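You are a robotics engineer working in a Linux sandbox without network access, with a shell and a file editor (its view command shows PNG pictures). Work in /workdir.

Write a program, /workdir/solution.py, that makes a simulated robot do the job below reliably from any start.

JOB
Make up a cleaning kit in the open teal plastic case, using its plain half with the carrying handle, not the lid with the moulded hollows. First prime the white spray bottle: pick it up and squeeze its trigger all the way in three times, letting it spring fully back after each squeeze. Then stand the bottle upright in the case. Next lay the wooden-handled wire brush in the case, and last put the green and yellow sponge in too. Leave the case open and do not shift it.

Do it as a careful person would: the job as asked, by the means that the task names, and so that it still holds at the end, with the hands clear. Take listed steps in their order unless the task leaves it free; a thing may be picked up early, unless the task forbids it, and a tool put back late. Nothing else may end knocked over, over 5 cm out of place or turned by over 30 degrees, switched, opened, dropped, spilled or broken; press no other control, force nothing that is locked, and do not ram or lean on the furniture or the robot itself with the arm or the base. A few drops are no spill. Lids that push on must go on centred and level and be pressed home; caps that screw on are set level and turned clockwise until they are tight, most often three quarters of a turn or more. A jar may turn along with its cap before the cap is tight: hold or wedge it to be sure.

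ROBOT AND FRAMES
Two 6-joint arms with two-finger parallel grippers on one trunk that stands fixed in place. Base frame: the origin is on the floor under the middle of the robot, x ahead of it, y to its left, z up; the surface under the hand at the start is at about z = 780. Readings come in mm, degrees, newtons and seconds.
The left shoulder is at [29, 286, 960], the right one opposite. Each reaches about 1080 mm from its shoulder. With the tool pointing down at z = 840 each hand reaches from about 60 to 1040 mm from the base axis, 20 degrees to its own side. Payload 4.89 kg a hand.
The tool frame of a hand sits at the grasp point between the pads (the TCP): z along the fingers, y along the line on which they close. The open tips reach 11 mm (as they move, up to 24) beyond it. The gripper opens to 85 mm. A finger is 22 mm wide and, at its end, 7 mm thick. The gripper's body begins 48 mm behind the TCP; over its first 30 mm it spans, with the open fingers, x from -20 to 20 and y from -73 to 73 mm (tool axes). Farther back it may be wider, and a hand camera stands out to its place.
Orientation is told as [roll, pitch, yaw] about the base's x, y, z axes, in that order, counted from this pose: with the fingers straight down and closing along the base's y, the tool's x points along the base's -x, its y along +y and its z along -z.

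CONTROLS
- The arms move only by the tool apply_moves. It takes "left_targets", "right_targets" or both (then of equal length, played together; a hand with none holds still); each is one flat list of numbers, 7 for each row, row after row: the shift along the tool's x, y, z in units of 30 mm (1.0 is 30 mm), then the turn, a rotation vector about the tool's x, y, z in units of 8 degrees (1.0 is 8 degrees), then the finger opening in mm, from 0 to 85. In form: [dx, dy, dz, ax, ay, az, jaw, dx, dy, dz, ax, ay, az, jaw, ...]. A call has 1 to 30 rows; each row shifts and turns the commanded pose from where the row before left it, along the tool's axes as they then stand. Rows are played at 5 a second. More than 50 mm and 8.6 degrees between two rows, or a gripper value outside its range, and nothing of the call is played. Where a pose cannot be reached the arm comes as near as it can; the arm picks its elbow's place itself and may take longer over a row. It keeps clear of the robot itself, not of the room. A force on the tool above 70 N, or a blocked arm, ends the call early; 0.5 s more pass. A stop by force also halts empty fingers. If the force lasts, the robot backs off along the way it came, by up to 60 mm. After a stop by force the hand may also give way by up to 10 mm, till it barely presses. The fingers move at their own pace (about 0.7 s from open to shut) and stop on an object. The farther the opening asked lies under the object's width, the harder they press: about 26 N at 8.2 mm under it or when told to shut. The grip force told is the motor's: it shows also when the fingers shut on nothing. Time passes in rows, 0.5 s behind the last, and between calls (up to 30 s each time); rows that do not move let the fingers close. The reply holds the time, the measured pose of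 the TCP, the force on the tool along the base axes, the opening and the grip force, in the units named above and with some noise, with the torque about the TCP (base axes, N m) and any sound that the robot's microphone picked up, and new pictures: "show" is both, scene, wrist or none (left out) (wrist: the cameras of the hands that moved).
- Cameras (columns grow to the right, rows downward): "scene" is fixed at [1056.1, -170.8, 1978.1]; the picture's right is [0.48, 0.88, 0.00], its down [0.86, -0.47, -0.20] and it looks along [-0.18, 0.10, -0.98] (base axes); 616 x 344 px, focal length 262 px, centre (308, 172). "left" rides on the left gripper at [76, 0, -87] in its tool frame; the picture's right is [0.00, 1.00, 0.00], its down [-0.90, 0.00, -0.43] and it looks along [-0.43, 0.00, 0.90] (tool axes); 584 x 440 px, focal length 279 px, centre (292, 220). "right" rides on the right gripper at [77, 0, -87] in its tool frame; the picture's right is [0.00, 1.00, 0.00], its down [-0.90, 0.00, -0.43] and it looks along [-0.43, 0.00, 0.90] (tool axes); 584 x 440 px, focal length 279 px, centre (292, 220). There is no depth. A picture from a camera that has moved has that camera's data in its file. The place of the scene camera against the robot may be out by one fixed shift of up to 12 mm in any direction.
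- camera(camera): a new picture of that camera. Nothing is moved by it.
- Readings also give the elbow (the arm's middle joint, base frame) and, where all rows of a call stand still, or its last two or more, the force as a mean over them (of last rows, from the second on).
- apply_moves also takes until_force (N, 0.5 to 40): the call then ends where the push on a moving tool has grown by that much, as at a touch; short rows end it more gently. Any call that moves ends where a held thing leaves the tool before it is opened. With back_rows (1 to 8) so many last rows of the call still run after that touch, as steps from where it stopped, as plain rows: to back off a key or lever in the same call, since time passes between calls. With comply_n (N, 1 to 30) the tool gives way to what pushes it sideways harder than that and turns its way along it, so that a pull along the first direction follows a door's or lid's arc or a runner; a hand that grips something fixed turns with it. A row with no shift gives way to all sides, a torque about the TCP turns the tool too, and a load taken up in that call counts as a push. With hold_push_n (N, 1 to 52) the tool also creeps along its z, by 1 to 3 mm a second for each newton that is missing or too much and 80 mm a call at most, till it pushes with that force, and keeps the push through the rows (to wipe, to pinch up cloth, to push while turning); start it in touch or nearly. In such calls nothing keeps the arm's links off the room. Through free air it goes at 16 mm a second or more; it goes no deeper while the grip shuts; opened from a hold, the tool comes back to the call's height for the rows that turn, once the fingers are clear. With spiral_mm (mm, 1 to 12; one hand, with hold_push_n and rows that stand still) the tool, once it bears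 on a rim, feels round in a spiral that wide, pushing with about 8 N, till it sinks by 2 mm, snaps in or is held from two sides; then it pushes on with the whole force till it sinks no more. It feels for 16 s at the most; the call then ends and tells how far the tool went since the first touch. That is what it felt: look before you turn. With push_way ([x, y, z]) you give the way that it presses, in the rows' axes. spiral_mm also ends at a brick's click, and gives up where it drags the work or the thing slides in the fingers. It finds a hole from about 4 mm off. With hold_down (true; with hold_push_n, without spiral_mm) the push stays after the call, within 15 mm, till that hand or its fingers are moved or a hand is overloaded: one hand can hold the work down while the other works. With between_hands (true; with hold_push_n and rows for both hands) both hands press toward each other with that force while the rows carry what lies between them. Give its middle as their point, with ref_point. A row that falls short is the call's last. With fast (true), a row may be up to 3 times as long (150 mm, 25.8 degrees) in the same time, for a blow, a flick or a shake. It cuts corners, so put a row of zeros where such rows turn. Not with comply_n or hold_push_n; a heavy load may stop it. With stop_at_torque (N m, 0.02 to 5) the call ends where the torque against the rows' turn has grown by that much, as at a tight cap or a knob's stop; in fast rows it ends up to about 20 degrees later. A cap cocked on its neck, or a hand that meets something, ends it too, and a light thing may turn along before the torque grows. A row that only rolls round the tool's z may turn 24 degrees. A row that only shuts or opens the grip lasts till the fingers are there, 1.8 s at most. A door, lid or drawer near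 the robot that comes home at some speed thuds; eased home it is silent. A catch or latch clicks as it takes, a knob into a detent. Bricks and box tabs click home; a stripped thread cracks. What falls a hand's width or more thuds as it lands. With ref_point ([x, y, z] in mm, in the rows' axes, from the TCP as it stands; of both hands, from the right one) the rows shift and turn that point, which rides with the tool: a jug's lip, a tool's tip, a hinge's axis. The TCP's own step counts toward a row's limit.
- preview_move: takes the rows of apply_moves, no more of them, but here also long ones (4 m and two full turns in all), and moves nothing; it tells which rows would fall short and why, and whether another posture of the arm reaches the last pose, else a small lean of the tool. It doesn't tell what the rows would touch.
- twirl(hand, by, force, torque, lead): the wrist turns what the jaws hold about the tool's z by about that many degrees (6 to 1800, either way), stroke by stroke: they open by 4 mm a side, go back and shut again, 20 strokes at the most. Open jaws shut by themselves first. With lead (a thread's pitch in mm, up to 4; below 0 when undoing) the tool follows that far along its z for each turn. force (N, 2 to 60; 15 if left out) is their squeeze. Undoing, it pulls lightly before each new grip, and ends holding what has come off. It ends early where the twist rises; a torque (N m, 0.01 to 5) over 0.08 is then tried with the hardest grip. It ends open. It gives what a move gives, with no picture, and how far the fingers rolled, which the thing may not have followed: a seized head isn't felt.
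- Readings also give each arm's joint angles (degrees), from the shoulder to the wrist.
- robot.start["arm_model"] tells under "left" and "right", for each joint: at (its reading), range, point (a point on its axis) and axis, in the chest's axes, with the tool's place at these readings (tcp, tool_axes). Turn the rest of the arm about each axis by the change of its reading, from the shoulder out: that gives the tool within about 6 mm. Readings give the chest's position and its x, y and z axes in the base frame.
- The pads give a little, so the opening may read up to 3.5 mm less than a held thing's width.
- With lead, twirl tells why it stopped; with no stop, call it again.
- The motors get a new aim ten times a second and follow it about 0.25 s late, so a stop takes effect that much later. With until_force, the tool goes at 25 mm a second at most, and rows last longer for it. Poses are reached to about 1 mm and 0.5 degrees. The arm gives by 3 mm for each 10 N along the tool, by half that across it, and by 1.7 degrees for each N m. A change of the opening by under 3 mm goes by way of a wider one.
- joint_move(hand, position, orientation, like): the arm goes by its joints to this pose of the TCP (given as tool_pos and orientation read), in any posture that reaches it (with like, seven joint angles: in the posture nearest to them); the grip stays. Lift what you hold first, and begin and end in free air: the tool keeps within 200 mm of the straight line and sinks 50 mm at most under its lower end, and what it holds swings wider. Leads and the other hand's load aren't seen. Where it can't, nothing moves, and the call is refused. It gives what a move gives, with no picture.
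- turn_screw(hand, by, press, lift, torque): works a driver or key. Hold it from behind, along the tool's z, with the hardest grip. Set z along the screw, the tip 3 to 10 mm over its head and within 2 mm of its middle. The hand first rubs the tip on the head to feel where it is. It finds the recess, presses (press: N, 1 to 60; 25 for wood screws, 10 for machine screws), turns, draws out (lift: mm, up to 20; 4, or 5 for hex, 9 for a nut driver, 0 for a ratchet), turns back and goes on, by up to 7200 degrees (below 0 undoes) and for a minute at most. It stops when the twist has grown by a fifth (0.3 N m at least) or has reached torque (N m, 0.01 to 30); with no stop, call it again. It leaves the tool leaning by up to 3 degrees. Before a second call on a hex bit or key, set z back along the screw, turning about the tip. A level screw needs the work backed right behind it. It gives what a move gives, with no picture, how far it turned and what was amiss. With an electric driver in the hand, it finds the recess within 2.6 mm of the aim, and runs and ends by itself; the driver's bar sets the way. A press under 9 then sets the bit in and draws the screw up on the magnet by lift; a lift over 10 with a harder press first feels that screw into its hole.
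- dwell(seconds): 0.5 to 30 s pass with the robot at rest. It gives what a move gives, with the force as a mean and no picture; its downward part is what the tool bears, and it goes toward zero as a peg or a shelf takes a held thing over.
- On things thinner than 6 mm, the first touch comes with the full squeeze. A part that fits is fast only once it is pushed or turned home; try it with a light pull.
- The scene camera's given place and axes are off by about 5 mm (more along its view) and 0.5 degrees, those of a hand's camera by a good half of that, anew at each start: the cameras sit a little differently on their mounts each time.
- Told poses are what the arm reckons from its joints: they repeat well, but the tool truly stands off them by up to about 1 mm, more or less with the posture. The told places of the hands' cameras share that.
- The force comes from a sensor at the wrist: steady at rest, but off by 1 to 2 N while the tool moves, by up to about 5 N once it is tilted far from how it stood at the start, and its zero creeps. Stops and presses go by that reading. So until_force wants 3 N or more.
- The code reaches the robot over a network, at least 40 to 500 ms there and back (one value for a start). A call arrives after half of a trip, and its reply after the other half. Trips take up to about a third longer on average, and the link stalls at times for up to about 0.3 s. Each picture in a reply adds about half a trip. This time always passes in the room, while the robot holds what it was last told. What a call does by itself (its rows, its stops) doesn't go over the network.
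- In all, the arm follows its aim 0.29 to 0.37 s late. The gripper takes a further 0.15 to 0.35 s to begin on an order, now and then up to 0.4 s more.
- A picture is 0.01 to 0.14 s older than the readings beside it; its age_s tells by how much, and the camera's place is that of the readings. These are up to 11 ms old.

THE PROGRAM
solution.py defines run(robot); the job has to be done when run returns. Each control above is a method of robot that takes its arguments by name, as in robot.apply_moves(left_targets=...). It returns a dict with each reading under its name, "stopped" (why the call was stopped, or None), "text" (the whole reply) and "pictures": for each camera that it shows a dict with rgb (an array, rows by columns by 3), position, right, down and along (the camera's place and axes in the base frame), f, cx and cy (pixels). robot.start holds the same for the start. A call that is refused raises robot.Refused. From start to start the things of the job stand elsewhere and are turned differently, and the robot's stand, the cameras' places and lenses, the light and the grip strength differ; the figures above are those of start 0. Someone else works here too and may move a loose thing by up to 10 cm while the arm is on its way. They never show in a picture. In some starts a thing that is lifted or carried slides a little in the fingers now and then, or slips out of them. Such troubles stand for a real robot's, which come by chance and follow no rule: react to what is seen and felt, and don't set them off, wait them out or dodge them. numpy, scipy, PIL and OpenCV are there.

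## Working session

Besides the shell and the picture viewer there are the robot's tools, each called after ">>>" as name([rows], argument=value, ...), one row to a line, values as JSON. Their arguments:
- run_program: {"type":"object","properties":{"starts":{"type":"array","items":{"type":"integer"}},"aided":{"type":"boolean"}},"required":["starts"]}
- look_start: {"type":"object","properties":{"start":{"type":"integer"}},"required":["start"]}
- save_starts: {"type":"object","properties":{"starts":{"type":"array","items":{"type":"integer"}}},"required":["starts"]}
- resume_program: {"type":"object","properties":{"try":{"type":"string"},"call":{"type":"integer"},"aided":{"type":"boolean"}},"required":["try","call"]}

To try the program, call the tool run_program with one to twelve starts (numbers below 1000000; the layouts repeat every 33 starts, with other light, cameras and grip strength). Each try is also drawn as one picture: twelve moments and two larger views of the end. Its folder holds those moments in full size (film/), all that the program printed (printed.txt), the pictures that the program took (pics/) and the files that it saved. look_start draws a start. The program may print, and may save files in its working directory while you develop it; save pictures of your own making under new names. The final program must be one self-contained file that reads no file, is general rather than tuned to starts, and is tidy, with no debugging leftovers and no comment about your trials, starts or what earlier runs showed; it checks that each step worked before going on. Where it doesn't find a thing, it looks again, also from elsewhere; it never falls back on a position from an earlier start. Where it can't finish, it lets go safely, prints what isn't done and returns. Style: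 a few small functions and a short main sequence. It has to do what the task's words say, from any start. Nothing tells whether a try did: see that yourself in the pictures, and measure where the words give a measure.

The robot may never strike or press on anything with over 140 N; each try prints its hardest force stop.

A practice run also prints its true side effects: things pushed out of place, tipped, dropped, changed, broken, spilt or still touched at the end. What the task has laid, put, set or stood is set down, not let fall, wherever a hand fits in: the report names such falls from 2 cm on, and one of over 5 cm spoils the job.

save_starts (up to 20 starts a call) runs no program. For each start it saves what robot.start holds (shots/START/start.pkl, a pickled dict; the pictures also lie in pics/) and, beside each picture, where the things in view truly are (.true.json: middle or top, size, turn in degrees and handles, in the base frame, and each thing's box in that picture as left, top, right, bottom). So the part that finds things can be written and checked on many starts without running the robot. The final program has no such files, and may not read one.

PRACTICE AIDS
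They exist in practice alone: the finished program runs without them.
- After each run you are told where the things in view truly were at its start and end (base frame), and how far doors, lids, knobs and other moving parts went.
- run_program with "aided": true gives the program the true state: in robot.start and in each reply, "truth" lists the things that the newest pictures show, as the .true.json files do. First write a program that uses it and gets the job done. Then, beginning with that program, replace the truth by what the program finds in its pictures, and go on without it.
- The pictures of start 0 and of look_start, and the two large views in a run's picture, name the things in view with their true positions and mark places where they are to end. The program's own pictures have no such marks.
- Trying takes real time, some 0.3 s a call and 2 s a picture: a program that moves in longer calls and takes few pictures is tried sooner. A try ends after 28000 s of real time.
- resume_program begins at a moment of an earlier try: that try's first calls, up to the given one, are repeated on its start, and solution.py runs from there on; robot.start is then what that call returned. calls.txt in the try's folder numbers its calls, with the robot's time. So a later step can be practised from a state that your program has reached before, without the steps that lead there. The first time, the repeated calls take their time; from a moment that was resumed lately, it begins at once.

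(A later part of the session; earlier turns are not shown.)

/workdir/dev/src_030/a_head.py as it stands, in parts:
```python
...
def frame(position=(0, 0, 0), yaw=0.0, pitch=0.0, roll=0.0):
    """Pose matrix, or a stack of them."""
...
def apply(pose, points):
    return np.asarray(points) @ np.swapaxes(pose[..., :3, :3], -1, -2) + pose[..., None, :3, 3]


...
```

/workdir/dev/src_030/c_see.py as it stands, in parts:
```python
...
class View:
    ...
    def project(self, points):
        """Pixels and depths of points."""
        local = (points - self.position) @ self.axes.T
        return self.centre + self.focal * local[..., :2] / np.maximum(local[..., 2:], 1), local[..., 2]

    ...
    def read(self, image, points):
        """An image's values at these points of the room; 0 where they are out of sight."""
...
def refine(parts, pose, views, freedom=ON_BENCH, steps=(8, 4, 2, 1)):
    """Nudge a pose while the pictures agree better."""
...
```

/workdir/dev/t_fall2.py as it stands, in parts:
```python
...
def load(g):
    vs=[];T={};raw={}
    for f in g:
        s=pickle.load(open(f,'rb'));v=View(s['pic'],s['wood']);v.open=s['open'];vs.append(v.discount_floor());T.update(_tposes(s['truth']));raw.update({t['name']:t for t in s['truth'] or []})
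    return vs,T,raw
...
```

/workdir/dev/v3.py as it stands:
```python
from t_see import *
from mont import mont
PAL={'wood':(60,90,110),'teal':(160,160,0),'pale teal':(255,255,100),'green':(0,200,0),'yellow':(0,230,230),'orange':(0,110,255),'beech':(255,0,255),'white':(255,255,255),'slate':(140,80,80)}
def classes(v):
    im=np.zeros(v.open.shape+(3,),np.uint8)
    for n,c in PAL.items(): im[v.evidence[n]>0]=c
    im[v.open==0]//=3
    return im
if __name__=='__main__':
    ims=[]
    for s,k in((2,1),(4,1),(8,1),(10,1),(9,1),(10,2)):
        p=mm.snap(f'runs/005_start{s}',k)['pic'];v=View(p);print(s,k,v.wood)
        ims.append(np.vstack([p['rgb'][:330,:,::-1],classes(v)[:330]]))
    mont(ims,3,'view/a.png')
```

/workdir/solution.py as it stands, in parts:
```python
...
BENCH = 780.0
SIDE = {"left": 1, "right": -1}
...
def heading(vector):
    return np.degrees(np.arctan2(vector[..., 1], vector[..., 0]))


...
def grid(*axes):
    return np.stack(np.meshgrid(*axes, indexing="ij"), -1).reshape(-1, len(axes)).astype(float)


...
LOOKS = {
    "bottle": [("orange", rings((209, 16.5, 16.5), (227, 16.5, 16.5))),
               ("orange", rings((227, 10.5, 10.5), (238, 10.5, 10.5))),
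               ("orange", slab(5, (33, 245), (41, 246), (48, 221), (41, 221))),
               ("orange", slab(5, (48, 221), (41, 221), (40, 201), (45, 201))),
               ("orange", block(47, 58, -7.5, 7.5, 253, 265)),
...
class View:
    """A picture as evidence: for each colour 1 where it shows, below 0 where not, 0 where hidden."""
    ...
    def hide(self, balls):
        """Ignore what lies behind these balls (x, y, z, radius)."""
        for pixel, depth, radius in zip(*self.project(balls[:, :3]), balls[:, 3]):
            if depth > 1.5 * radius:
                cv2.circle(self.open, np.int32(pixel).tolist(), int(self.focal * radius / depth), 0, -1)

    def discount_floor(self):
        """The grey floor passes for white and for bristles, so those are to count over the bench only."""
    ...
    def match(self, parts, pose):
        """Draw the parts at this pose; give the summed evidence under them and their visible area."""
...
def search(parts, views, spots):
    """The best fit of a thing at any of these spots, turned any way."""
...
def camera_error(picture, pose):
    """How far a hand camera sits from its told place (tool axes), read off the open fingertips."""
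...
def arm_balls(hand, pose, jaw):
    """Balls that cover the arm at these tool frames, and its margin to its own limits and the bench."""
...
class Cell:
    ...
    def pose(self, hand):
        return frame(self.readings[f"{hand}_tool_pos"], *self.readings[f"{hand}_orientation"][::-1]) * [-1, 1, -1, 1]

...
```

View /workdir/view/a.png

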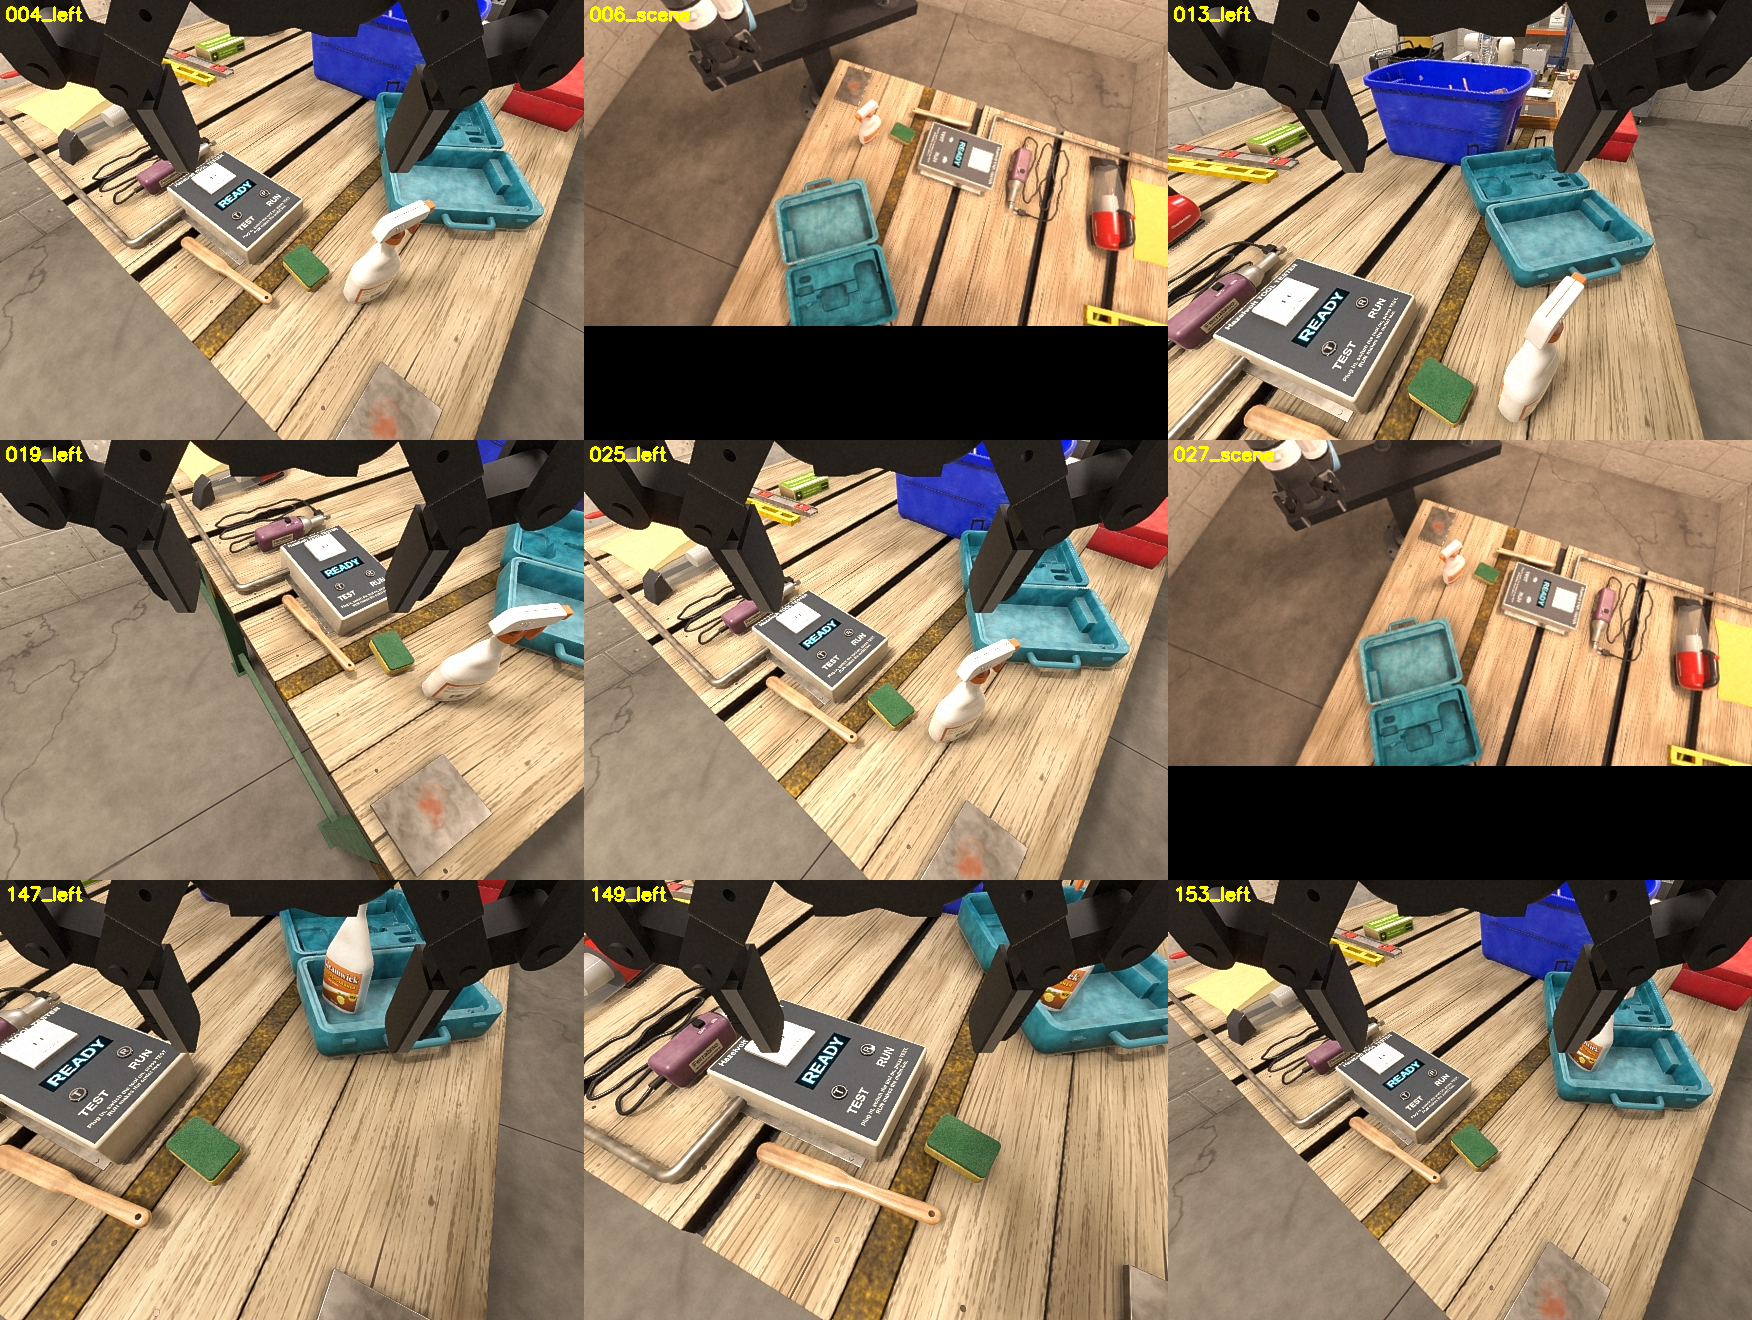

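```bash
cd /workdir; cat src/a_head.py | head -60; grep -n "brush" src/b_shapes.py; cat runs/038_start189/pics/004_left.json; ls dev; ls shots | tr '\n' ' '
```

```text
"""Prime the spray bottle, then pack bottle, wire brush and sponge into the teal case.

Things are found by fitting coloured shape models to the pictures. The right hand packs the
case; what it cannot take suitably where it stands is first set down at a free spot of the
bench. The left hand squeezes the trigger while the right hand holds the bottle.

Units are mm and degrees. A thing's pose is a 4 x 4 matrix. A hand's pose is (x, y, z, heading,
tilt): the fingers close along a level line and lean from straight down towards the heading.
"""
from collections import namedtuple
from contextlib import suppress
from itertools import chain, cycle, product

import cv2
import numpy as np
from scipy.ndimage import map_coordinates
from scipy.spatial.distance import cdist
from scipy.spatial.transform import Rotation

BENCH = 780.0
SIDE = {"left": 1, "right": -1}
OTHER = {"left": "right", "right": "left"}
CHANCE = np.random.default_rng(0)       # for sampling among too many plans to try them all


# ---------------------------------------------------------------- geometry

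def frame(position=(0, 0, 0), yaw=0.0, pitch=0.0, roll=0.0):
    """Pose matrix, or a stack of them."""
    position = np.asarray(position, float)
    angles = np.stack(np.broadcast_arrays(roll, pitch, yaw, position[..., 0])[:3], -1)
    pose = np.zeros(angles.shape[:-1] + (4, 4))
    turns = Rotation.from_euler("xyz", angles.reshape(-1, 3), degrees=True).as_matrix()
    pose[..., :3, :3] = turns.reshape(angles.shape + (3,))
    pose[..., :3, 3], pose[..., 3, 3] = position, 1
    return pose


def apply(pose, points):
    return np.asarray(points) @ np.swapaxes(pose[..., :3, :3], -1, -2) + pose[..., None, :3, 3]


def heading(vector):
    return np.degrees(np.arctan2(vector[..., 1], vector[..., 0]))


def levelled(pose, height):
    return frame((*pose[:2, 3], height), heading(pose[:3, 0]))


def wrap(angle):
    return (angle + 180) % 360 - 180


def eased(steps):
    """Shares of a way from 0 to 1 that start and end gently."""
    share = np.linspace(0, 1, steps + 1)
    return share ** 2 * (3 - 2 * share)


26:# The bottle's x is its nozzle, the brush's x its head; the case's origin is under its hinge.
38:    "brush": [("beech", block(-5, 132, -14, 14, 25, 35, 12)),
59:    "brush": [*(posed(LOOKS["brush"], frame((0, 19 * side, 14), roll=90 * side)) for side in (1, -1)), BRISTLES_UP],
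{"position": [467.6, 229.1, 1368.2], "right": [0.0869, 0.9962, -0.0012], "down": [0.7897, -0.0683, 0.6097], "along": [0.6073, -0.0539, -0.7927], "f": 279.2, "cx": 292.0, "cy": 220.0, "age_s": 0.112}calpics.pkl
coll.py
d_plan_old.py
e1.py
e2.py
e3.py
e4.py
fl.sh
holds.py
kin.py
lg.sh
lib0.py
models.py
mont.py
preset_bottle.py
preset_brush.py
preset_fallen.py
pv.py
px.pkl
reach.py
rect.py
scat.py
snaps.py
sol_015.py
sol_021.py
sol_030.py
sol_038.py
src_010
src_025
src_030
stress_case.py
stress_off.py
sub.py
summ.py
sv.py
t_24.py
t_49.py
t_bri.py
t_brush.py
t_cal.py
t_cal2.py
t_d2.py
t_dbg.py
t_dims.py
t_dims2.py
t_dims3.py
t_dims4.py
t_dims5.py
t_fall.py
t_fall2.py
t_far.py
t_fit.py
t_fv.py
t_mock.py
t_plan.py
t_px.py
t_px2.py
t_q.py
t_r.py
t_room.py
t_see.py
t_see2.py
t_stand.py
t_su.py
t_su2.py
t_tone.py
t_way.py
t_wood.py
v1.py
v2.py
v3.py
v4.py
wrap.py
z_brush.py
z_latch.py
z_latch2.py
0 1 10 11 12 13 14 15 16 17 18 19 2 20 21 22 23 24 25 26 27 28 29 3 30 31 32 33 34 35 36 37 38 39 4 5 6 7 8 9 
```

```bash
cd /workdir; cat src/b_shapes.py
```

```text
# ---------------------------------------------------------------- shapes of the things

def block(x0, x1, y0, y1, z0, z1, radius=0):
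    """Corners of an upright box with rounded vertical edges."""
    angle = np.radians(np.arange(4)[:, None] * 90 + [0, 30, 60, 90])
    x = np.c_[[x1 - radius, x0 + radius, x0 + radius, x1 - radius]] + radius * np.cos(angle)
    y = np.c_[[y1 - radius, y1 - radius, y0 + radius, y0 + radius]] + radius * np.sin(angle)
    return np.unique([(u, v, z) for u, v in zip(x.flat, y.flat) for z in (z0, z1)], axis=0)


def rings(*levels):
    """Points of a body made of level ellipses (height, half length, half width)."""
    angle = np.radians(np.arange(0, 360, 22.5))
    return np.array([(a * np.cos(t), b * np.sin(t), z) for z, a, b in levels for t in angle])


def slab(half_width, *outline):
    return np.array([(x, y, z) for x, z in outline for y in (-half_width, half_width)], float)


def posed(parts, pose):
    return [(colour, apply(pose, corners)) for colour, corners in parts]


# What each thing looks like: convex parts (colour, corners); the first part is the easiest to spot.
# The bottle's x is its nozzle, the brush's x its head; the case's origin is under its hinge.
LOOKS = {
    "bottle": [("orange", rings((209, 16.5, 16.5), (227, 16.5, 16.5))),
               ("orange", rings((227, 10.5, 10.5), (238, 10.5, 10.5))),
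               ("orange", slab(5, (33, 245), (41, 246), (48, 221), (41, 221))),
               ("orange", slab(5, (48, 221), (41, 221), (40, 201), (45, 201))),
               ("orange", block(47, 58, -7.5, 7.5, 253, 265)),
               ("white", rings((180, 13.5, 13.5), (208, 13.5, 13.5))),
               ("white", slab(12, (-39, 230), (-31, 259), (-22, 266), (46, 269), (46, 251), (-34, 227))),
               ("white", rings((150, 30, 20), (180, 14, 14))),
               ("white", rings((96, 53, 29), (110, 52, 28), (150, 30, 20))),
               ("label", rings((0, 50, 27), (96, 53, 29)))],
    "brush": [("beech", block(-5, 132, -14, 14, 25, 35, 12)),
              ("beech", block(-135, 5, -10, 10, 28, 37, 9)),
              ("bristles", block(8, 126, -10, 10, 2, 20))],
    "sponge": [("green", block(-45, 45, -30, 30, 26, 31, 8)),
               ("yellow", block(-45, 45, -30, 30, 0, 26, 8))],
    "case": [("teal", block(-179, 179, -253, 0, 16, 69, 27)),
             ("teal", block(-176, 176, 0, 258, 25, 90, 27)),
             ("teal", block(-55, 55, -288, -272, 45, 53, 3)),
             ("pale teal", block(-100, 100, -165, -65, 40, 40)),
             ("deep teal", block(-100, 100, 65, 165, 50, 50))],
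    "tester": [("slate", block(-145, 145, -94, 94, 70, 72))],
}
NECK_AND_TRIGGER = LOOKS["bottle"][:6]

# The other ways a thing may lie after a fall. A fallen bottle's x runs from its foot to its head.
ON_ITS_SIDE = frame((0, 0, 29), [90, -90], 0, [90, -90])
BRISTLES_UP = [("beech", block(-135, 5, -10, 10, 0, 11, 9)),
               ("beech", block(-5, 132, -14, 14, 1, 13, 12)),
               ("tufts", block(8, 126, -11, 11, 14, 35))]
TOPPLED = {
    "bottle": [posed(LOOKS["bottle"], pose) for pose in ON_ITS_SIDE],
    "brush": [*(posed(LOOKS["brush"], frame((0, 19 * side, 14), roll=90 * side)) for side in (1, -1)), BRISTLES_UP],
    "sponge": [posed(LOOKS["sponge"][::-1], frame((0, 0, 31), roll=180))],
}
```

```bash
cd /workdir; cat dev/t_brush.py dev/t_bri.py | head -120; cat dev/lib0.py | head -60; nproc; ls runs | sed 's/_start.*//' | sort | uniq -c | tr '\n' ' '
```

```text
from t_fall import *
# true fit against best false fit for the brush, on saved surveys
def tone_of(pic,wood):
    rgb = cv2.GaussianBlur(pic['rgb'].astype(np.float32), (0, 0), .8) + 3
    tone = np.dstack([np.log(rgb[..., :2] / rgb[..., 1:]), rgb.max(2)]);return (tone - [*wood[:2], 0]) / [1, 1, wood[2]],rgb
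def variant(name,v,pic):
    if name=='src':return
    t,rgb=tone_of(pic,v.wood);t0,t1,b=np.moveaxis(t,-1,0);clip=rgb.max(2)>248
    wood=v.evidence['wood']>0;white=cv2.inRange(t,*zip(*COLOURS['white']))>0
    pk=t0-.55*t1
    base=(t0>-.03)&(t0<.25)&(t1>-.15)&(t1<.3)&(b>.65)&((pk>.035)|(clip&(t0>.04)))
    hi=(b>1.0)&(t1<-.07)&(t1>-.3)&(t0>-.13)&(t0<.1)
    e=np.where(wood,-1,-.4)
    if name=='B':e[clip|(b>1.25)]=0;e[hi]=.5;e[base]=1
    if name=='C':e[clip|(b>1.25)]=0;e[hi]=0;e[base]=1
    if name=='D':
        e[clip|(b>1.25)]=0;near=cv2.dilate(np.uint8(base),np.ones((9,9)))>0;e[hi]=0;e[hi&near]=1;e[base]=1
    if name[0] in'EFG':
        pink=t0-.22*t1+.1*(b-1)+.06*np.clip((rgb.max(2)-240)/15,0,1);box=cv2.inRange(t,(-.1,-.22,.5),(.25,.3,2))>0
        th,w={'E':(.015,.02),'F':(.01,.02),'G':(.012,.012)}[name]
        e=np.where(box,np.clip((pink-th)/w,-1,1),-.6)
    v.evidence['beech']=e.astype(np.float32)
runs=sorted(r.split('/')[-1] for p in sys.argv[2:] for r in glob.glob('/workdir/runs/'+p))
spots=grid(np.arange(350,1250,10),np.arange(-700,700,10),[BENCH])
for run in runs:
    gs=groups(run)
    if not gs:continue
    g=gs[0];vs,T,raw=load(g)
    if 'brush' not in T:continue
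    out=[];P=T['brush'][0]
    for name in sys.argv[1].split(','):
        for v,f in zip(vs,g):variant(name,v,pickle.load(open(f,'rb'))['pic'])
        a=refine(LOOKS['brush'],P,vs,steps=(6,3));fl=refine(LOOKS['brush'],P@frame(yaw=180),vs,steps=(6,3))
        f=search(LOOKS['brush'],vs,spots[np.linalg.norm(spots-P[:3,3],axis=1)>230])
        s=search(LOOKS['brush'],vs,spots);ok=np.abs(s.pose-P)[:3,3].max()<20 and (s.pose[:3,0]@P[:3,0])>.95
        out.append(f"{name}{'+' if ok else '-'} {a.evidence:.0f} q{a.evidence/a.area:.2f} fl{fl.evidence/max(a.evidence,1):.2f} F{f.evidence/max(a.evidence,1):.2f}")
    print(run[4:],' | '.join(out),flush=True)
import sys,glob,pickle,cv2,numpy as np
sys.path.insert(0,'/workdir/dev')
from v3 import *
ims=[]
for a in sys.argv[1:]:
    r,k=a.split(':');s=mm.snap(f'/workdir/runs/{r}',int(k));v=View(s['pic'],s['wood']);v.open=s['open']
    t=[t for t in s['truth'] if t['name']=='wire brush'][0];print(a,t)
    px,d=v.project(np.array(t['centre'],float));h=int(170*v.focal/d)
    M=np.float32([[200/h,0,200-px[0]*200/h],[0,200/h,200-px[1]*200/h]])
    for im in (s['pic']['rgb'][...,::-1].copy(),classes(v),np.dstack([np.uint8(127+127*v.evidence['bristles']),0*v.open,np.uint8(127+127*v.evidence['beech'])])):
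        ims.append(cv2.warpAffine(im,M,(400,400),flags=cv2.INTER_NEAREST))
mont(ims,3,'/workdir/view/a.png')
import numpy as np, pickle, time, os
from scipy.spatial.transform import Rotation as Rot
R0=np.diag([-1.,1,-1])
def ori2R(o): return Rot.from_euler('xyz',o,degrees=True).as_matrix()@R0
def R2ori(R): return Rot.from_matrix(R@R0).as_euler('xyz',degrees=True)
def toolR(az,tilt,roll=0):
    return Rot.from_euler('yz',[-tilt,az],degrees=True).as_matrix()@R0@Rot.from_euler('z',roll,degrees=True).as_matrix()
def unit(az): return np.array([np.cos(np.radians(az)),np.sin(np.radians(az)),0])
class Bot:
    def __init__(s,robot):
        s.r=robot;s.st=robot.start;s.jaw={h:min(85,s.st[h+'_grip_width']) for h in('left','right')};s.n=0
    def pose(s,h): return np.array(s.st[h+'_tool_pos']),ori2R(s.st[h+'_orientation'])
    def upd(s,r):
        s.st={**s.st,**r};return r
    def move(s,h,p,R=None,jaw=None,step=45,turn=8,**kw):
        p0,Ra=s.pose(h);p=np.array(p,float)
        if R is None:R=Ra
        if jaw is not None:s.jaw[h]=jaw
        rv=Rot.from_matrix(Ra.T@R).as_rotvec(degrees=True)
        n=int(max(1,np.ceil(np.linalg.norm(p-p0)/step),np.ceil(np.linalg.norm(rv)/turn)))
        rows=[]
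        for k in range(n):
            Rk=Ra@Rot.from_rotvec(rv*k/n,degrees=True).as_matrix()
            rows.append([*(Rk.T@(p-p0)/n/30),*(rv/n/8),s.jaw[h]])
        for k in range(0,n,30):
            r=s.upd(s.r.apply_moves(**{h+'_targets':[float(v) for x in rows[k:k+30] for v in x]},**kw))
            if r['stopped']:print('STOP',r['stopped']);break
        p1,R1=s.pose(h)
        print(h,'t',r['time'],'err',(p1-p).round(1),round(np.degrees(Rot.from_matrix(R1.T@R).magnitude()),1),'F',r[h+'_contact_force'],'T',r[h+'_wrist_torque'],'w',r[h+'_grip_width'],r[h+'_grasp_force'],'q',r[h+'_joint angles'])
        return r
    def grip(s,h,w,n=1):
        s.jaw[h]=w
        r=s.upd(s.r.apply_moves(**{h+'_targets':[0,0,0,0,0,0,w]*n}))
        print(h,'grip',w,'t',r['time'],'F',r[h+'_contact_force'],'T',r[h+'_wrist_torque'],'w',r[h+'_grip_width'],r[h+'_grasp_force'],r['stopped'])
        return r
    def snap(s,c,name=None):
        r=s.r.camera(camera=c);s.n+=1
        pickle.dump({'pic':r['pictures'][c],'truth':r.get('truth'),'cam':c},open(f'snap_{s.n:03d}_{name or c}.pkl','wb'))
        return r
def truth(r): return {t['name']:t for t in r['truth']}
2
      1 003       1 004      12 005       1 006       4 007       1 008       1 009       6 010       6 011       1 012      12 013      12 014      12 015       2 016       3 017       1 018       1 019       8 020      12 021       1 022       1 023       6 024       6 025       1 026       1 027       1 028       1 029      12 030      12 031       1 032       1 033       1 034       1 035      12 036      10 037      12 038 
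```

```bash
cd /workdir; cat > dev/t_189.py <<'E'
import sys,json,glob,cv2,numpy as np
sys.path.insert(0,'/workdir')
from solution import *
import solution as S
def pic(run,name):
    p=json.load(open(f'/workdir/runs/{run}/pics/{name}.json'));p['rgb']=cv2.imread(f'/workdir/runs/{run}/pics/{name}.png')[...,::-1].copy();return p
def toolpose(p):
    # tool frame from the camera's axes
    y=np.array(p['right']);d=np.array(p['down']);a=np.array(p['along'])
    x=-.902*d-.431*a;z=-.431*d+.902*a
    T=np.eye(4);T[:3,:3]=np.c_[x,y,z];T[:3,3]=np.array(p['position'])-T[:3,:3]@[76.5,0,-87];return T
def views(run,names):
    wood={c:View(pic(run,'000_'+c)).wood for c in('left','right','scene')}
    err={h:camera_error(pic(run,'000_'+h),toolpose(pic(run,'000_'+h))) for h in SIDE}
    out=[]
    for n in names:
        c=n.split('_')[1];p=pic(run,n)
        if c in SIDE:
            T=toolpose(p);p['position']=np.array(p['position'])-T[:3,:3]@err[c]
        v=View(p,wood[c],.06);wood[c]=v.wood
        if c in SIDE:v.hide(arm_balls(c,T,85)[0])
        v.pic=p;v.name=n;out.append(v.discount_floor())
    return out
def truth(start,name):
    for f in sorted(glob.glob(f'/workdir/shots/{start%33}/pics/*.true.json')):
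        d=json.load(open(f));d=d if isinstance(d,list) else d.get('things',d)
        for t in d:
            if t['name']==name:return t
spots=grid(np.arange(350,1250,10),np.arange(-700,700,10),[BENCH])
if __name__=='__main__':
    print(truth(189,'wire brush'))
    run='038_start189'
    for names in (['004_left','005_right','006_scene','008_right'],['004_left','005_right','006_scene','008_right','013_left','014_right','015_scene','019_left','020_right','021_scene'],['025_left','026_right','027_scene','029_right'],['025_left','026_right','027_scene','029_right','034_left','035_right','036_scene'],['134_left','135_right','136_scene','138_right','141_right','143_right']):
        vs=views(run,names);f=search(LOOKS['brush'],vs,spots)
        print(f.pose[:2,3].round(),heading(f.pose[:3,0]).round(),round(f.evidence),f.area,round(f.evidence/f.area,2),[(v.name,*np.round(v.match(LOOKS['brush'],f.pose)).astype(int).tolist()) for v in vs])
E
python3 dev/t_189.py
```

```text
{'name': 'wire brush', 'centre': [770.0, 355.0, 800.0], 'size': [266.0, 30.0, 40.0], 'yaw': 50.0, 'tilt': 0, 'foot_top_z': [780.0, 820.0], 'handles': [[721.0, 297.0, 813.0]], 'box': [334, 206, 460, 310]}
[609.  20.] -118.0 251 5366.0 0.05 [('004_left', -782, 2321), ('005_right', 941, 2543), ('006_scene', 91, 502), ('008_right', 0, 0)]
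[769. 353.] 50.0 1361 9143.0 0.15 [('004_left', 501, 1391), ('005_right', -41, 1570), ('006_scene', -193, 519), ('008_right', 0, 0), ('013_left', 1510, 1870), ('014_right', -193, 1246), ('015_scene', -198, 519), ('019_left', 310, 1298), ('020_right', -119, 211), ('021_scene', -217, 519)]
[1094.   76.] -20.0 845 4162.0 0.2 [('025_left', -67, 586), ('026_right', 277, 988), ('027_scene', 167, 562), ('029_right', 468, 2026)]
[771. 353.] 49.0 1484 6940.0 0.21 [('025_left', -95, 1384), ('026_right', 502, 1561), ('027_scene', -200, 532), ('029_right', 0, 0), ('034_left', 1577, 1642), ('035_right', -83, 1289), ('036_scene', -216, 532)]
[1114.   53.] -30.0 1013 7733.0 0.13 [('134_left', -53, 90), ('135_right', 340, 889), ('136_scene', 73, 571), ('138_right', 126, 2072), ('141_right', -54, 2093), ('143_right', 582, 2018)]
```

```bash
cd /workdir; cat > dev/t_br2.py <<'E'
from t_189 import *
import os,re
def first(run):
    names=sorted(os.path.basename(f)[:-4] for f in glob.glob(f'/workdir/runs/{run}/pics/*.png'))
    names=[n for n in names if not n.startswith('000')][:4]
    return names
def tpose(start):
    t=truth(start,'wire brush');return frame((*t['centre'][:2],BENCH),t['yaw'])
if __name__=='__main__':
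  for run in sorted(os.path.basename(r) for p in sys.argv[1:] for r in glob.glob('/workdir/runs/'+p)):
    start=int(run.split('start')[1]);P=tpose(start);vs=views(run,first(run))
    a=refine(LOOKS['brush'],P,vs,steps=(6,3));s=search(LOOKS['brush'],vs,spots)
    f=search(LOOKS['brush'],vs,spots[np.linalg.norm(spots-P[:3,3],axis=1)>230])
    ok=np.abs(s.pose-P)[:3,3].max()<20 and (s.pose[:3,0]@P[:3,0])>.95
    print(run,start%33,'+' if ok else '-',f'{a.evidence:.0f} q{a.evidence/a.area:.2f} F{f.evidence:.0f} q{f.evidence/f.area:.2f}',[(v.name[4:],round(e/max(n,1),2),int(n)) for v in vs for e,n in [v.match(LOOKS['brush'],a.pose)]],flush=True)
E
cd dev; (python3 t_br2.py '030_*' '031_start17[0-5]' > /tmp/a.txt &  python3 t_br2.py '031_start16*' '038_*' '036_*' > /tmp/b.txt; wait); cat /tmp/a.txt /tmp/b.txt | sed 's/np.float64//g; s/np.float32//g'
```

```text
030_start157 25 + 2334 q0.73 F-180 q-0.12 [('left', (0.68), 2267), ('right', 0.0, 0), ('scene', (0.87), 914), ('right', 0.0, 0)]
030_start158 26 + 5373 q0.87 F-201 q-0.26 [('left', (0.95), 1969), ('right', (0.85), 3044), ('scene', (0.82), 1129), ('right', 0.0, 0)]
030_start159 27 + 7439 q0.90 F7470 q0.91 [('left', (0.92), 1862), ('right', (0.91), 2806), ('scene', (0.76), 974), ('right', (0.94), 2579)]
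030_start160 28 + 2839 q0.84 F-252 q-0.10 [('left', (0.97), 1658), ('right', (0.95), 1226), ('scene', (0.13), 513), ('right', 0.0, 0)]
030_start161 29 + 3132 q0.79 F3165 q0.78 [('left', (0.82), 1810), ('right', (0.91), 1540), ('scene', (0.39), 618), ('right', 0.0, 0)]
030_start162 30 + 3349 q0.57 F491 q0.14 [('left', (0.45), 2344), ('right', (0.72), 3048), ('scene', (0.22), 482), ('right', 0.0, 0)]
030_start163 31 + 3869 q0.83 F96 q0.05 [('left', (0.73), 1782), ('right', (0.92), 2180), ('scene', (0.8), 697), ('right', 0.0, 0)]
030_start164 32 + 2038 q0.69 F2035 q0.69 [('left', (0.9), 2133), ('right', 0.0, 0), ('scene', (0.14), 819), ('right', 0.0, 0)]
030_start165 0 + 3843 q0.85 F3876 q0.85 [('left', (0.93), 1568), ('right', (0.83), 2174), ('scene', (0.77), 754), ('right', 0.0, 0)]
030_start166 1 + 2211 q0.76 F197 q0.07 [('left', (0.87), 1958), ('right', 0.0, 0), ('scene', (0.53), 953), ('right', 0.0, 0)]
030_start167 2 + 3061 q0.95 F153 q0.46 [('left', (0.95), 1947), ('right', 0.0, 0), ('scene', (0.95), 1265), ('right', 0.0, 0)]
030_start168 3 + 2794 q0.39 F131 q0.39 [('left', (0.91), 1523), ('right', (0.39), 2367), ('scene', (0.27), 470), ('right', (0.13), 2814)]
031_start170 5 + 5689 q0.83 F1199 q0.33 [('left', (0.81), 2281), ('right', (0.93), 3109), ('scene', (0.67), 1428), ('right', 0.0, 0)]
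031_start171 6 + 3114 q0.81 F294 q0.21 [('left', (0.96), 1324), ('right', (0.97), 1916), ('scene', (-0.0), 601), ('right', 0.0, 0)]
031_start172 7 + 4045 q0.79 F-641 q-0.20 [('left', (0.95), 2004), ('right', (0.91), 2435), ('scene', (-0.13), 697), ('right', 0.0, 0)]
031_start173 8 + 5485 q0.88 F-282 q-0.70 [('left', (0.95), 2359), ('right', (0.89), 3084), ('scene', (0.64), 760), ('right', 0.0, 0)]
031_start174 9 + 1977 q0.69 F-397 q-0.13 [('left', (0.83), 2190), ('right', (0.93), 61), ('scene', (0.16), 624), ('right', 0.0, 0)]
031_start175 10 + 4596 q0.93 F1433 q0.61 [('left', (0.98), 2337), ('right', (0.92), 1845), ('scene', (0.78), 785), ('right', 0.0, 0)]
031_start169 4 + 3049 q0.78 F2985 q0.77 [('left', (0.86), 1876), ('right', (0.93), 1060), ('scene', (0.46), 984), ('right', 0.0, 0)]
036_start169 4 + 3064 q0.78 F3011 q0.77 [('left', (0.87), 1875), ('right', (0.91), 1087), ('scene', (0.46), 984), ('right', 0.0, 0)]
036_start170 5 + 5722 q0.84 F1232 q0.34 [('left', (0.81), 2358), ('right', (0.91), 3055), ('scene', (0.71), 1433), ('right', 0.0, 0)]
036_start171 6 + 3104 q0.81 F266 q0.20 [('left', (0.97), 1344), ('right', (0.96), 1871), ('scene', (-0.0), 602), ('right', 0.0, 0)]
036_start172 7 + 4046 q0.78 F-633 q-0.20 [('left', (0.94), 2025), ('right', (0.9), 2484), ('scene', (-0.14), 710), ('right', 0.0, 0)]
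036_start173 8 + 5558 q0.90 F-557 q-0.15 [('left', (0.98), 2325), ('right', (0.92), 3068), ('scene', (0.62), 764), ('right', 0.0, 0)]
036_start174 9 + 1991 q0.69 F440 q0.18 [('left', (0.78), 2171), ('right', (1.0), 64), ('scene', (0.35), 640), ('right', 0.0, 0)]
036_start175 10 + 4633 q0.93 F1493 q0.34 [('left', (0.98), 2345), ('right', (0.93), 1856), ('scene', (0.79), 784), ('right', 0.0, 0)]
036_start176 11 + 3649 q0.82 F-321 q-0.20 [('left', (0.83), 2085), ('right', (0.73), 1334), ('scene', (0.92), 1017), ('right', 0.0, 0)]
036_start177 12 + 3268 q0.87 F14 q0.01 [('left', (0.96), 1758), ('right', (0.76), 807), ('scene', (0.79), 1209), ('right', 0.0, 0)]
036_start178 13 + 4066 q0.72 F794 q0.25 [('left', (0.7), 2226), ('right', (0.9), 2722), ('scene', (0.06), 673), ('right', 0.0, 0)]
036_start179 14 + 4355 q0.84 F139 q0.04 [('left', (0.97), 2331), ('right', (0.87), 2265), ('scene', (0.19), 582), ('right', 0.0, 0)]
036_start180 15 + 4860 q0.90 F-330 q-0.12 [('left', (0.96), 2023), ('right', (0.93), 2152), ('scene', (0.76), 1195), ('right', 0.0, 0)]
038_start188 23 + 3816 q0.64 F-182 q-0.14 [('left', (0.85), 2672), ('right', (0.79), 2495), ('scene', (-0.55), 785), ('right', 0.0, 0)]
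038_start189 24 - 278 q0.08 F251 q0.05 [('left', (0.33), 1416), ('right', (-0.0), 1601), ('scene', (-0.36), 529), ('right', 0.0, 0)]
038_start190 25 + 2586 q0.76 F1031 q0.25 [('left', (0.95), 2151), ('right', 0.0, 0), ('scene', (0.44), 1266), ('right', 0.0, 0)]
038_start191 26 + 4878 q0.77 F272 q0.23 [('left', (0.97), 2047), ('right', (0.69), 3027), ('scene', (0.62), 1283), ('right', 0.0, 0)]
038_start192 27 + 7559 q0.90 F-339 q-0.18 [('left', (0.89), 1821), ('right', (0.9), 2755), ('scene', (0.91), 1396), ('right', (0.9), 2437)]
038_start193 28 + 3327 q0.91 F-24 q-0.02 [('left', (0.97), 1659), ('right', (0.9), 1236), ('scene', (0.77), 769), ('right', 0.0, 0)]
038_start194 29 + 2832 q0.68 F323 q0.11 [('left', (0.94), 1811), ('right', (0.92), 1628), ('scene', (-0.49), 754), ('right', 0.0, 0)]
038_start195 30 + 5136 q0.90 F993 q0.74 [('left', (0.94), 2378), ('right', (0.89), 2811), ('scene', (0.78), 536), ('right', 0.0, 0)]
038_start196 31 + 3315 q0.77 F46 q0.05 [('left', (0.79), 1686), ('right', (0.84), 2136), ('scene', (0.38), 494), ('right', 0.0, 0)]
038_start197 32 + 2030 q0.78 F48 q0.07 [('left', (0.99), 2089), ('right', 0.0, 0), ('scene', (-0.06), 500), ('right', 0.0, 0)]
038_start198 0 + 3672 q0.92 F39 q0.06 [('left', (0.97), 1607), ('right', (0.94), 1979), ('scene', (0.65), 396), ('right', 0.0, 0)]
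038_start199 1 + 1889 q0.68 F475 q0.18 [('left', (0.81), 2038), ('right', 0.0, 0), ('scene', (0.33), 748), ('right', 0.0, 0)]
```

```bash
cd /workdir/dev; cat > t_br3.py <<'E'
from t_br2 import *
ims=[]
for run,names in (('038_start189',['004_left','005_right','006_scene','013_left','025_left','026_right']),('030_start168',['005_right','008_right'])):
  P=tpose(int(run[-3:]))
  for v in views(run,names):
    px,d=v.project(P[:3,3]+[0,0,30]);h=int(170*v.focal/d)
    M=np.float32([[150/h,0,150-px[0]*150/h],[0,150/h,150-px[1]*150/h]])
    a=cv2.warpAffine(v.pic['rgb'][...,::-1].copy(),M,(300,300),flags=cv2.INTER_NEAREST);b=cv2.warpAffine(np.dstack([np.uint8(127+127*v.evidence['beech'])]*3),M,(300,300),flags=cv2.INTER_NEAREST)
    cv2.putText(a,v.name,(5,20),0,.6,(255,0,0),2);ims.append(np.hstack([a,b]))
    pts=apply(P,grid(range(-120,121,30),[0],[35]));rgb=cv2.GaussianBlur(v.pic['rgb'],(0,0),.8)
    print(v.name,np.round(v.wood,2),v.read(rgb,pts).tolist())
ims.append(ims[0]*0)
cv2.imwrite('/workdir/view/a.png',np.vstack([np.hstack(ims[i:i+3]) for i in (0,3,6)]))
E
python3 t_br3.py
```

```text
004_left [1.7000e-01 2.7000e-01 2.2552e+02] [[99, 63, 26], [244, 208, 153], [252, 211, 153], [252, 221, 162], [252, 199, 145], [255, 220, 159], [251, 198, 137], [246, 186, 129], [244, 184, 129]]
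005_right [2.0000e-01 2.9000e-01 2.3139e+02] [[238, 220, 161], [255, 237, 170], [255, 229, 163], [255, 232, 164], [255, 215, 152], [254, 237, 169], [254, 224, 157], [254, 205, 143], [248, 204, 146]]
006_scene [  0.26   0.33 234.26] [[253, 226, 160], [239, 200, 138], [242, 198, 140], [250, 209, 147], [249, 206, 146], [252, 223, 157], [250, 211, 150], [247, 199, 145], [242, 182, 132]]
013_left [1.7000e-01 2.7000e-01 2.1054e+02] [[0, 0, 0], [0, 0, 0], [0, 0, 0], [0, 0, 0], [0, 0, 0], [254, 227, 173], [254, 212, 158], [247, 194, 141], [245, 189, 137]]
025_left [1.7000e-01 2.7000e-01 2.2824e+02] [[106, 72, 32], [248, 219, 158], [248, 218, 160], [254, 228, 165], [253, 204, 147], [254, 232, 170], [251, 209, 146], [252, 198, 139], [249, 188, 131]]
026_right [2.0000e-01 2.9000e-01 2.2986e+02] [[206, 172, 121], [255, 226, 162], [255, 219, 157], [255, 222, 158], [254, 205, 145], [255, 229, 163], [254, 214, 150], [254, 193, 133], [248, 193, 138]]
005_right [1.9000e-01 2.9000e-01 2.2072e+02] [[81, 165, 174], [198, 187, 159], [252, 194, 140], [253, 208, 150], [252, 199, 149], [252, 222, 169], [249, 210, 158], [243, 191, 148], [224, 172, 126]]
008_right [1.9000e-01 2.8000e-01 2.1861e+02] [[95, 167, 176], [109, 173, 181], [249, 206, 160], [252, 209, 159], [247, 194, 148], [0, 0, 0], [0, 0, 0], [0, 0, 0], [0, 0, 0]]
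```

View /workdir/view/a.png

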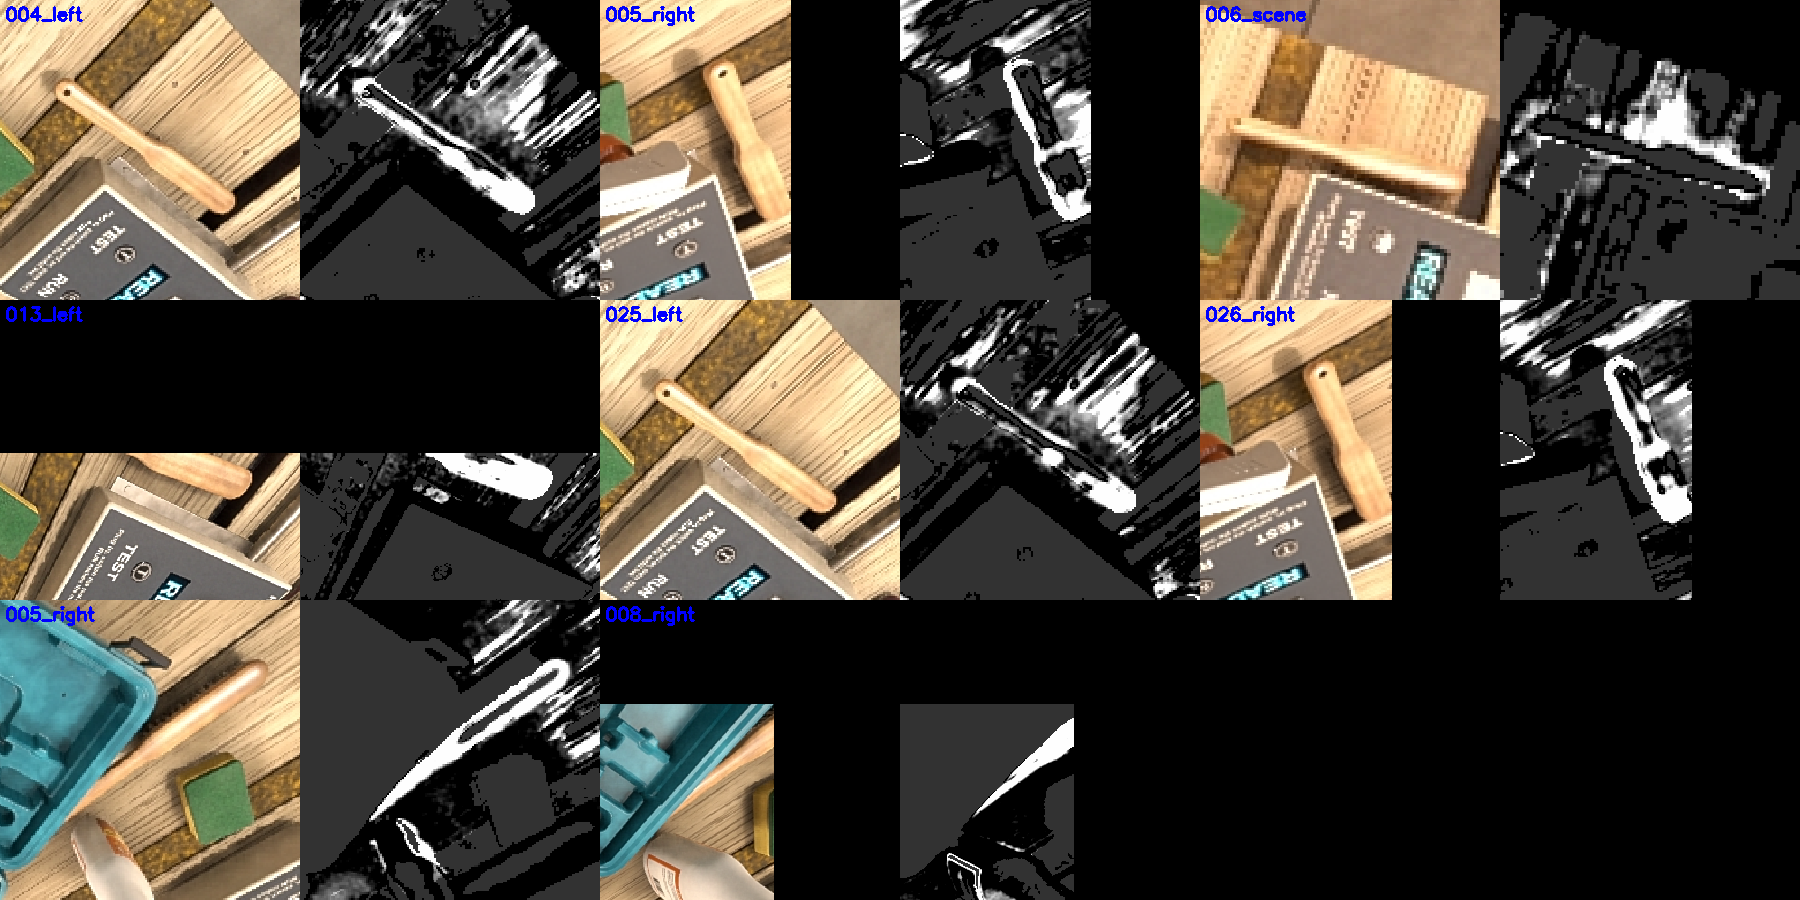

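```bash
cd /workdir/dev; cat > t_br4.py <<'E'
from t_br2 import *
def variant(name,v):
    if not hasattr(v,'e0'):v.e0=v.evidence['beech'].copy()
    rgb=cv2.GaussianBlur(v.pic['rgb'].astype(np.float32),(0,0),.8)+3
    t=np.dstack([np.log(rgb[...,:2]/rgb[...,1:]),rgb.max(2)]);t=(t-[*v.wood[:2],0])/[1,1,v.wood[2]];t0,t1,b=np.moveaxis(t,-1,0)
    e=v.e0.copy();R=rgb[...,0]-3
    if name=='A':
        e=np.where((R>246)&(t1>-.1)&(t1<.3),np.maximum(e,0),e)
    if name=='B':
        e=np.where((R>246)&(t1>-.1)&(t1<.3),np.maximum(e,np.clip(25*(t1-.0),0,1)),e)
    if name=='C':
        e=np.where((R>249)&(t1>-.1)&(t1<.3),np.maximum(e,.5),e)
    if name=='D':
        e=np.where((R>246)&(t1>-.1)&(t1<.3),np.maximum(e,np.clip((R-246)/5,0,1)*np.clip(25*(t1+.0),0,1)),e)
    if name=='E':
        e=np.where((R>244)&(t1>0)&(t1<.3),np.maximum(e,np.clip(25*(t1-.02),-1,1)),e)
    v.evidence['beech']=e.astype(np.float32)
def report(run,names,vars_):
    P=tpose(int(run.split('start')[1]));vs=views(run,names);out=[]
    for name in vars_:
        for v in vs:variant(name,v)
        a=refine(LOOKS['brush'],P,vs,steps=(6,3));s=search(LOOKS['brush'],vs,spots)
        far=spots[np.linalg.norm(spots-P[:3,3],axis=1)>290];f=search(LOOKS['brush'],vs,far)
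        ok=np.abs(s.pose-P)[:3,3].max()<20 and (s.pose[:3,0]@P[:3,0])>.95
        out.append(f"{name}{'+' if ok else '-'} {a.evidence:5.0f} q{a.evidence/a.area:.2f} F{f.evidence:5.0f} q{f.evidence/max(f.area,1):.2f}")
    print(run,' | '.join(out),flush=True)
if __name__=='__main__':
  V=sys.argv[1].split(',')
  if sys.argv[2]=='189':
    for names in (['004_left','005_right','006_scene','008_right'],['019_left','020_right','021_scene'],['025_left','026_right','027_scene','029_right'],['134_left','135_right','136_scene','138_right','141_right','143_right'],['153_left','154_right','155_scene']):report('038_start189',names,V)
  else:
    for run in sorted(os.path.basename(r) for p in sys.argv[2:] for r in glob.glob('/workdir/runs/'+p)):report(run,first(run),V)
E
time python3 t_br4.py src,A,B,C,D,E 189; ls -d ../runs/*start24 ../runs/*start57 ../runs/*start156
```

```text
038_start189 src-   278 q0.08 F  251 q0.05 | A-  1070 q0.30 F 1214 q0.22 | B+  1870 q0.53 F 1214 q0.22 | C+  1534 q0.44 F 1539 q0.30 | D+  1829 q0.52 F 1214 q0.22 | E+  1422 q0.40 F  252 q0.05
038_start189 src-   124 q0.06 F 1025 q0.23 | A-   396 q0.20 F  494 q0.25 | B-   574 q0.28 F  494 q0.25 | C-   517 q0.25 F  647 q0.33 | D-   541 q0.27 F  494 q0.25 | E-   348 q0.17 F 1025 q0.23
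038_start189 src-   290 q0.08 F  845 q0.20 | A-  1032 q0.29 F  904 q0.22 | B+  1797 q0.51 F  905 q0.22 | C+  1447 q0.41 F 1105 q0.26 | D+  1743 q0.50 F  904 q0.22 | E+  1349 q0.39 F  846 q0.20
038_start189 src-   325 q0.16 F 1013 q0.13 | A-   552 q0.27 F 1357 q0.17 | B-   675 q0.33 F 1358 q0.17 | C-   641 q0.32 F  786 q0.16 | D-   652 q0.32 F 1358 q0.17 | E-   503 q0.25 F 1013 q0.13
038_start189 src+  1460 q0.42 F  124 q0.10 | A+  1864 q0.53 F   84 q0.07 | B+  2297 q0.66 F   84 q0.07 | C+  2097 q0.60 F  184 q0.10 | D+  2278 q0.65 F   84 q0.07 | E+  2058 q0.59 F  124 q0.10
../runs/011_start24
../runs/021_start156
real	2m2.508s
user	1m55.859s
sys	0m7.101s
ls: cannot access '../runs/*start57': No such file or directory
```

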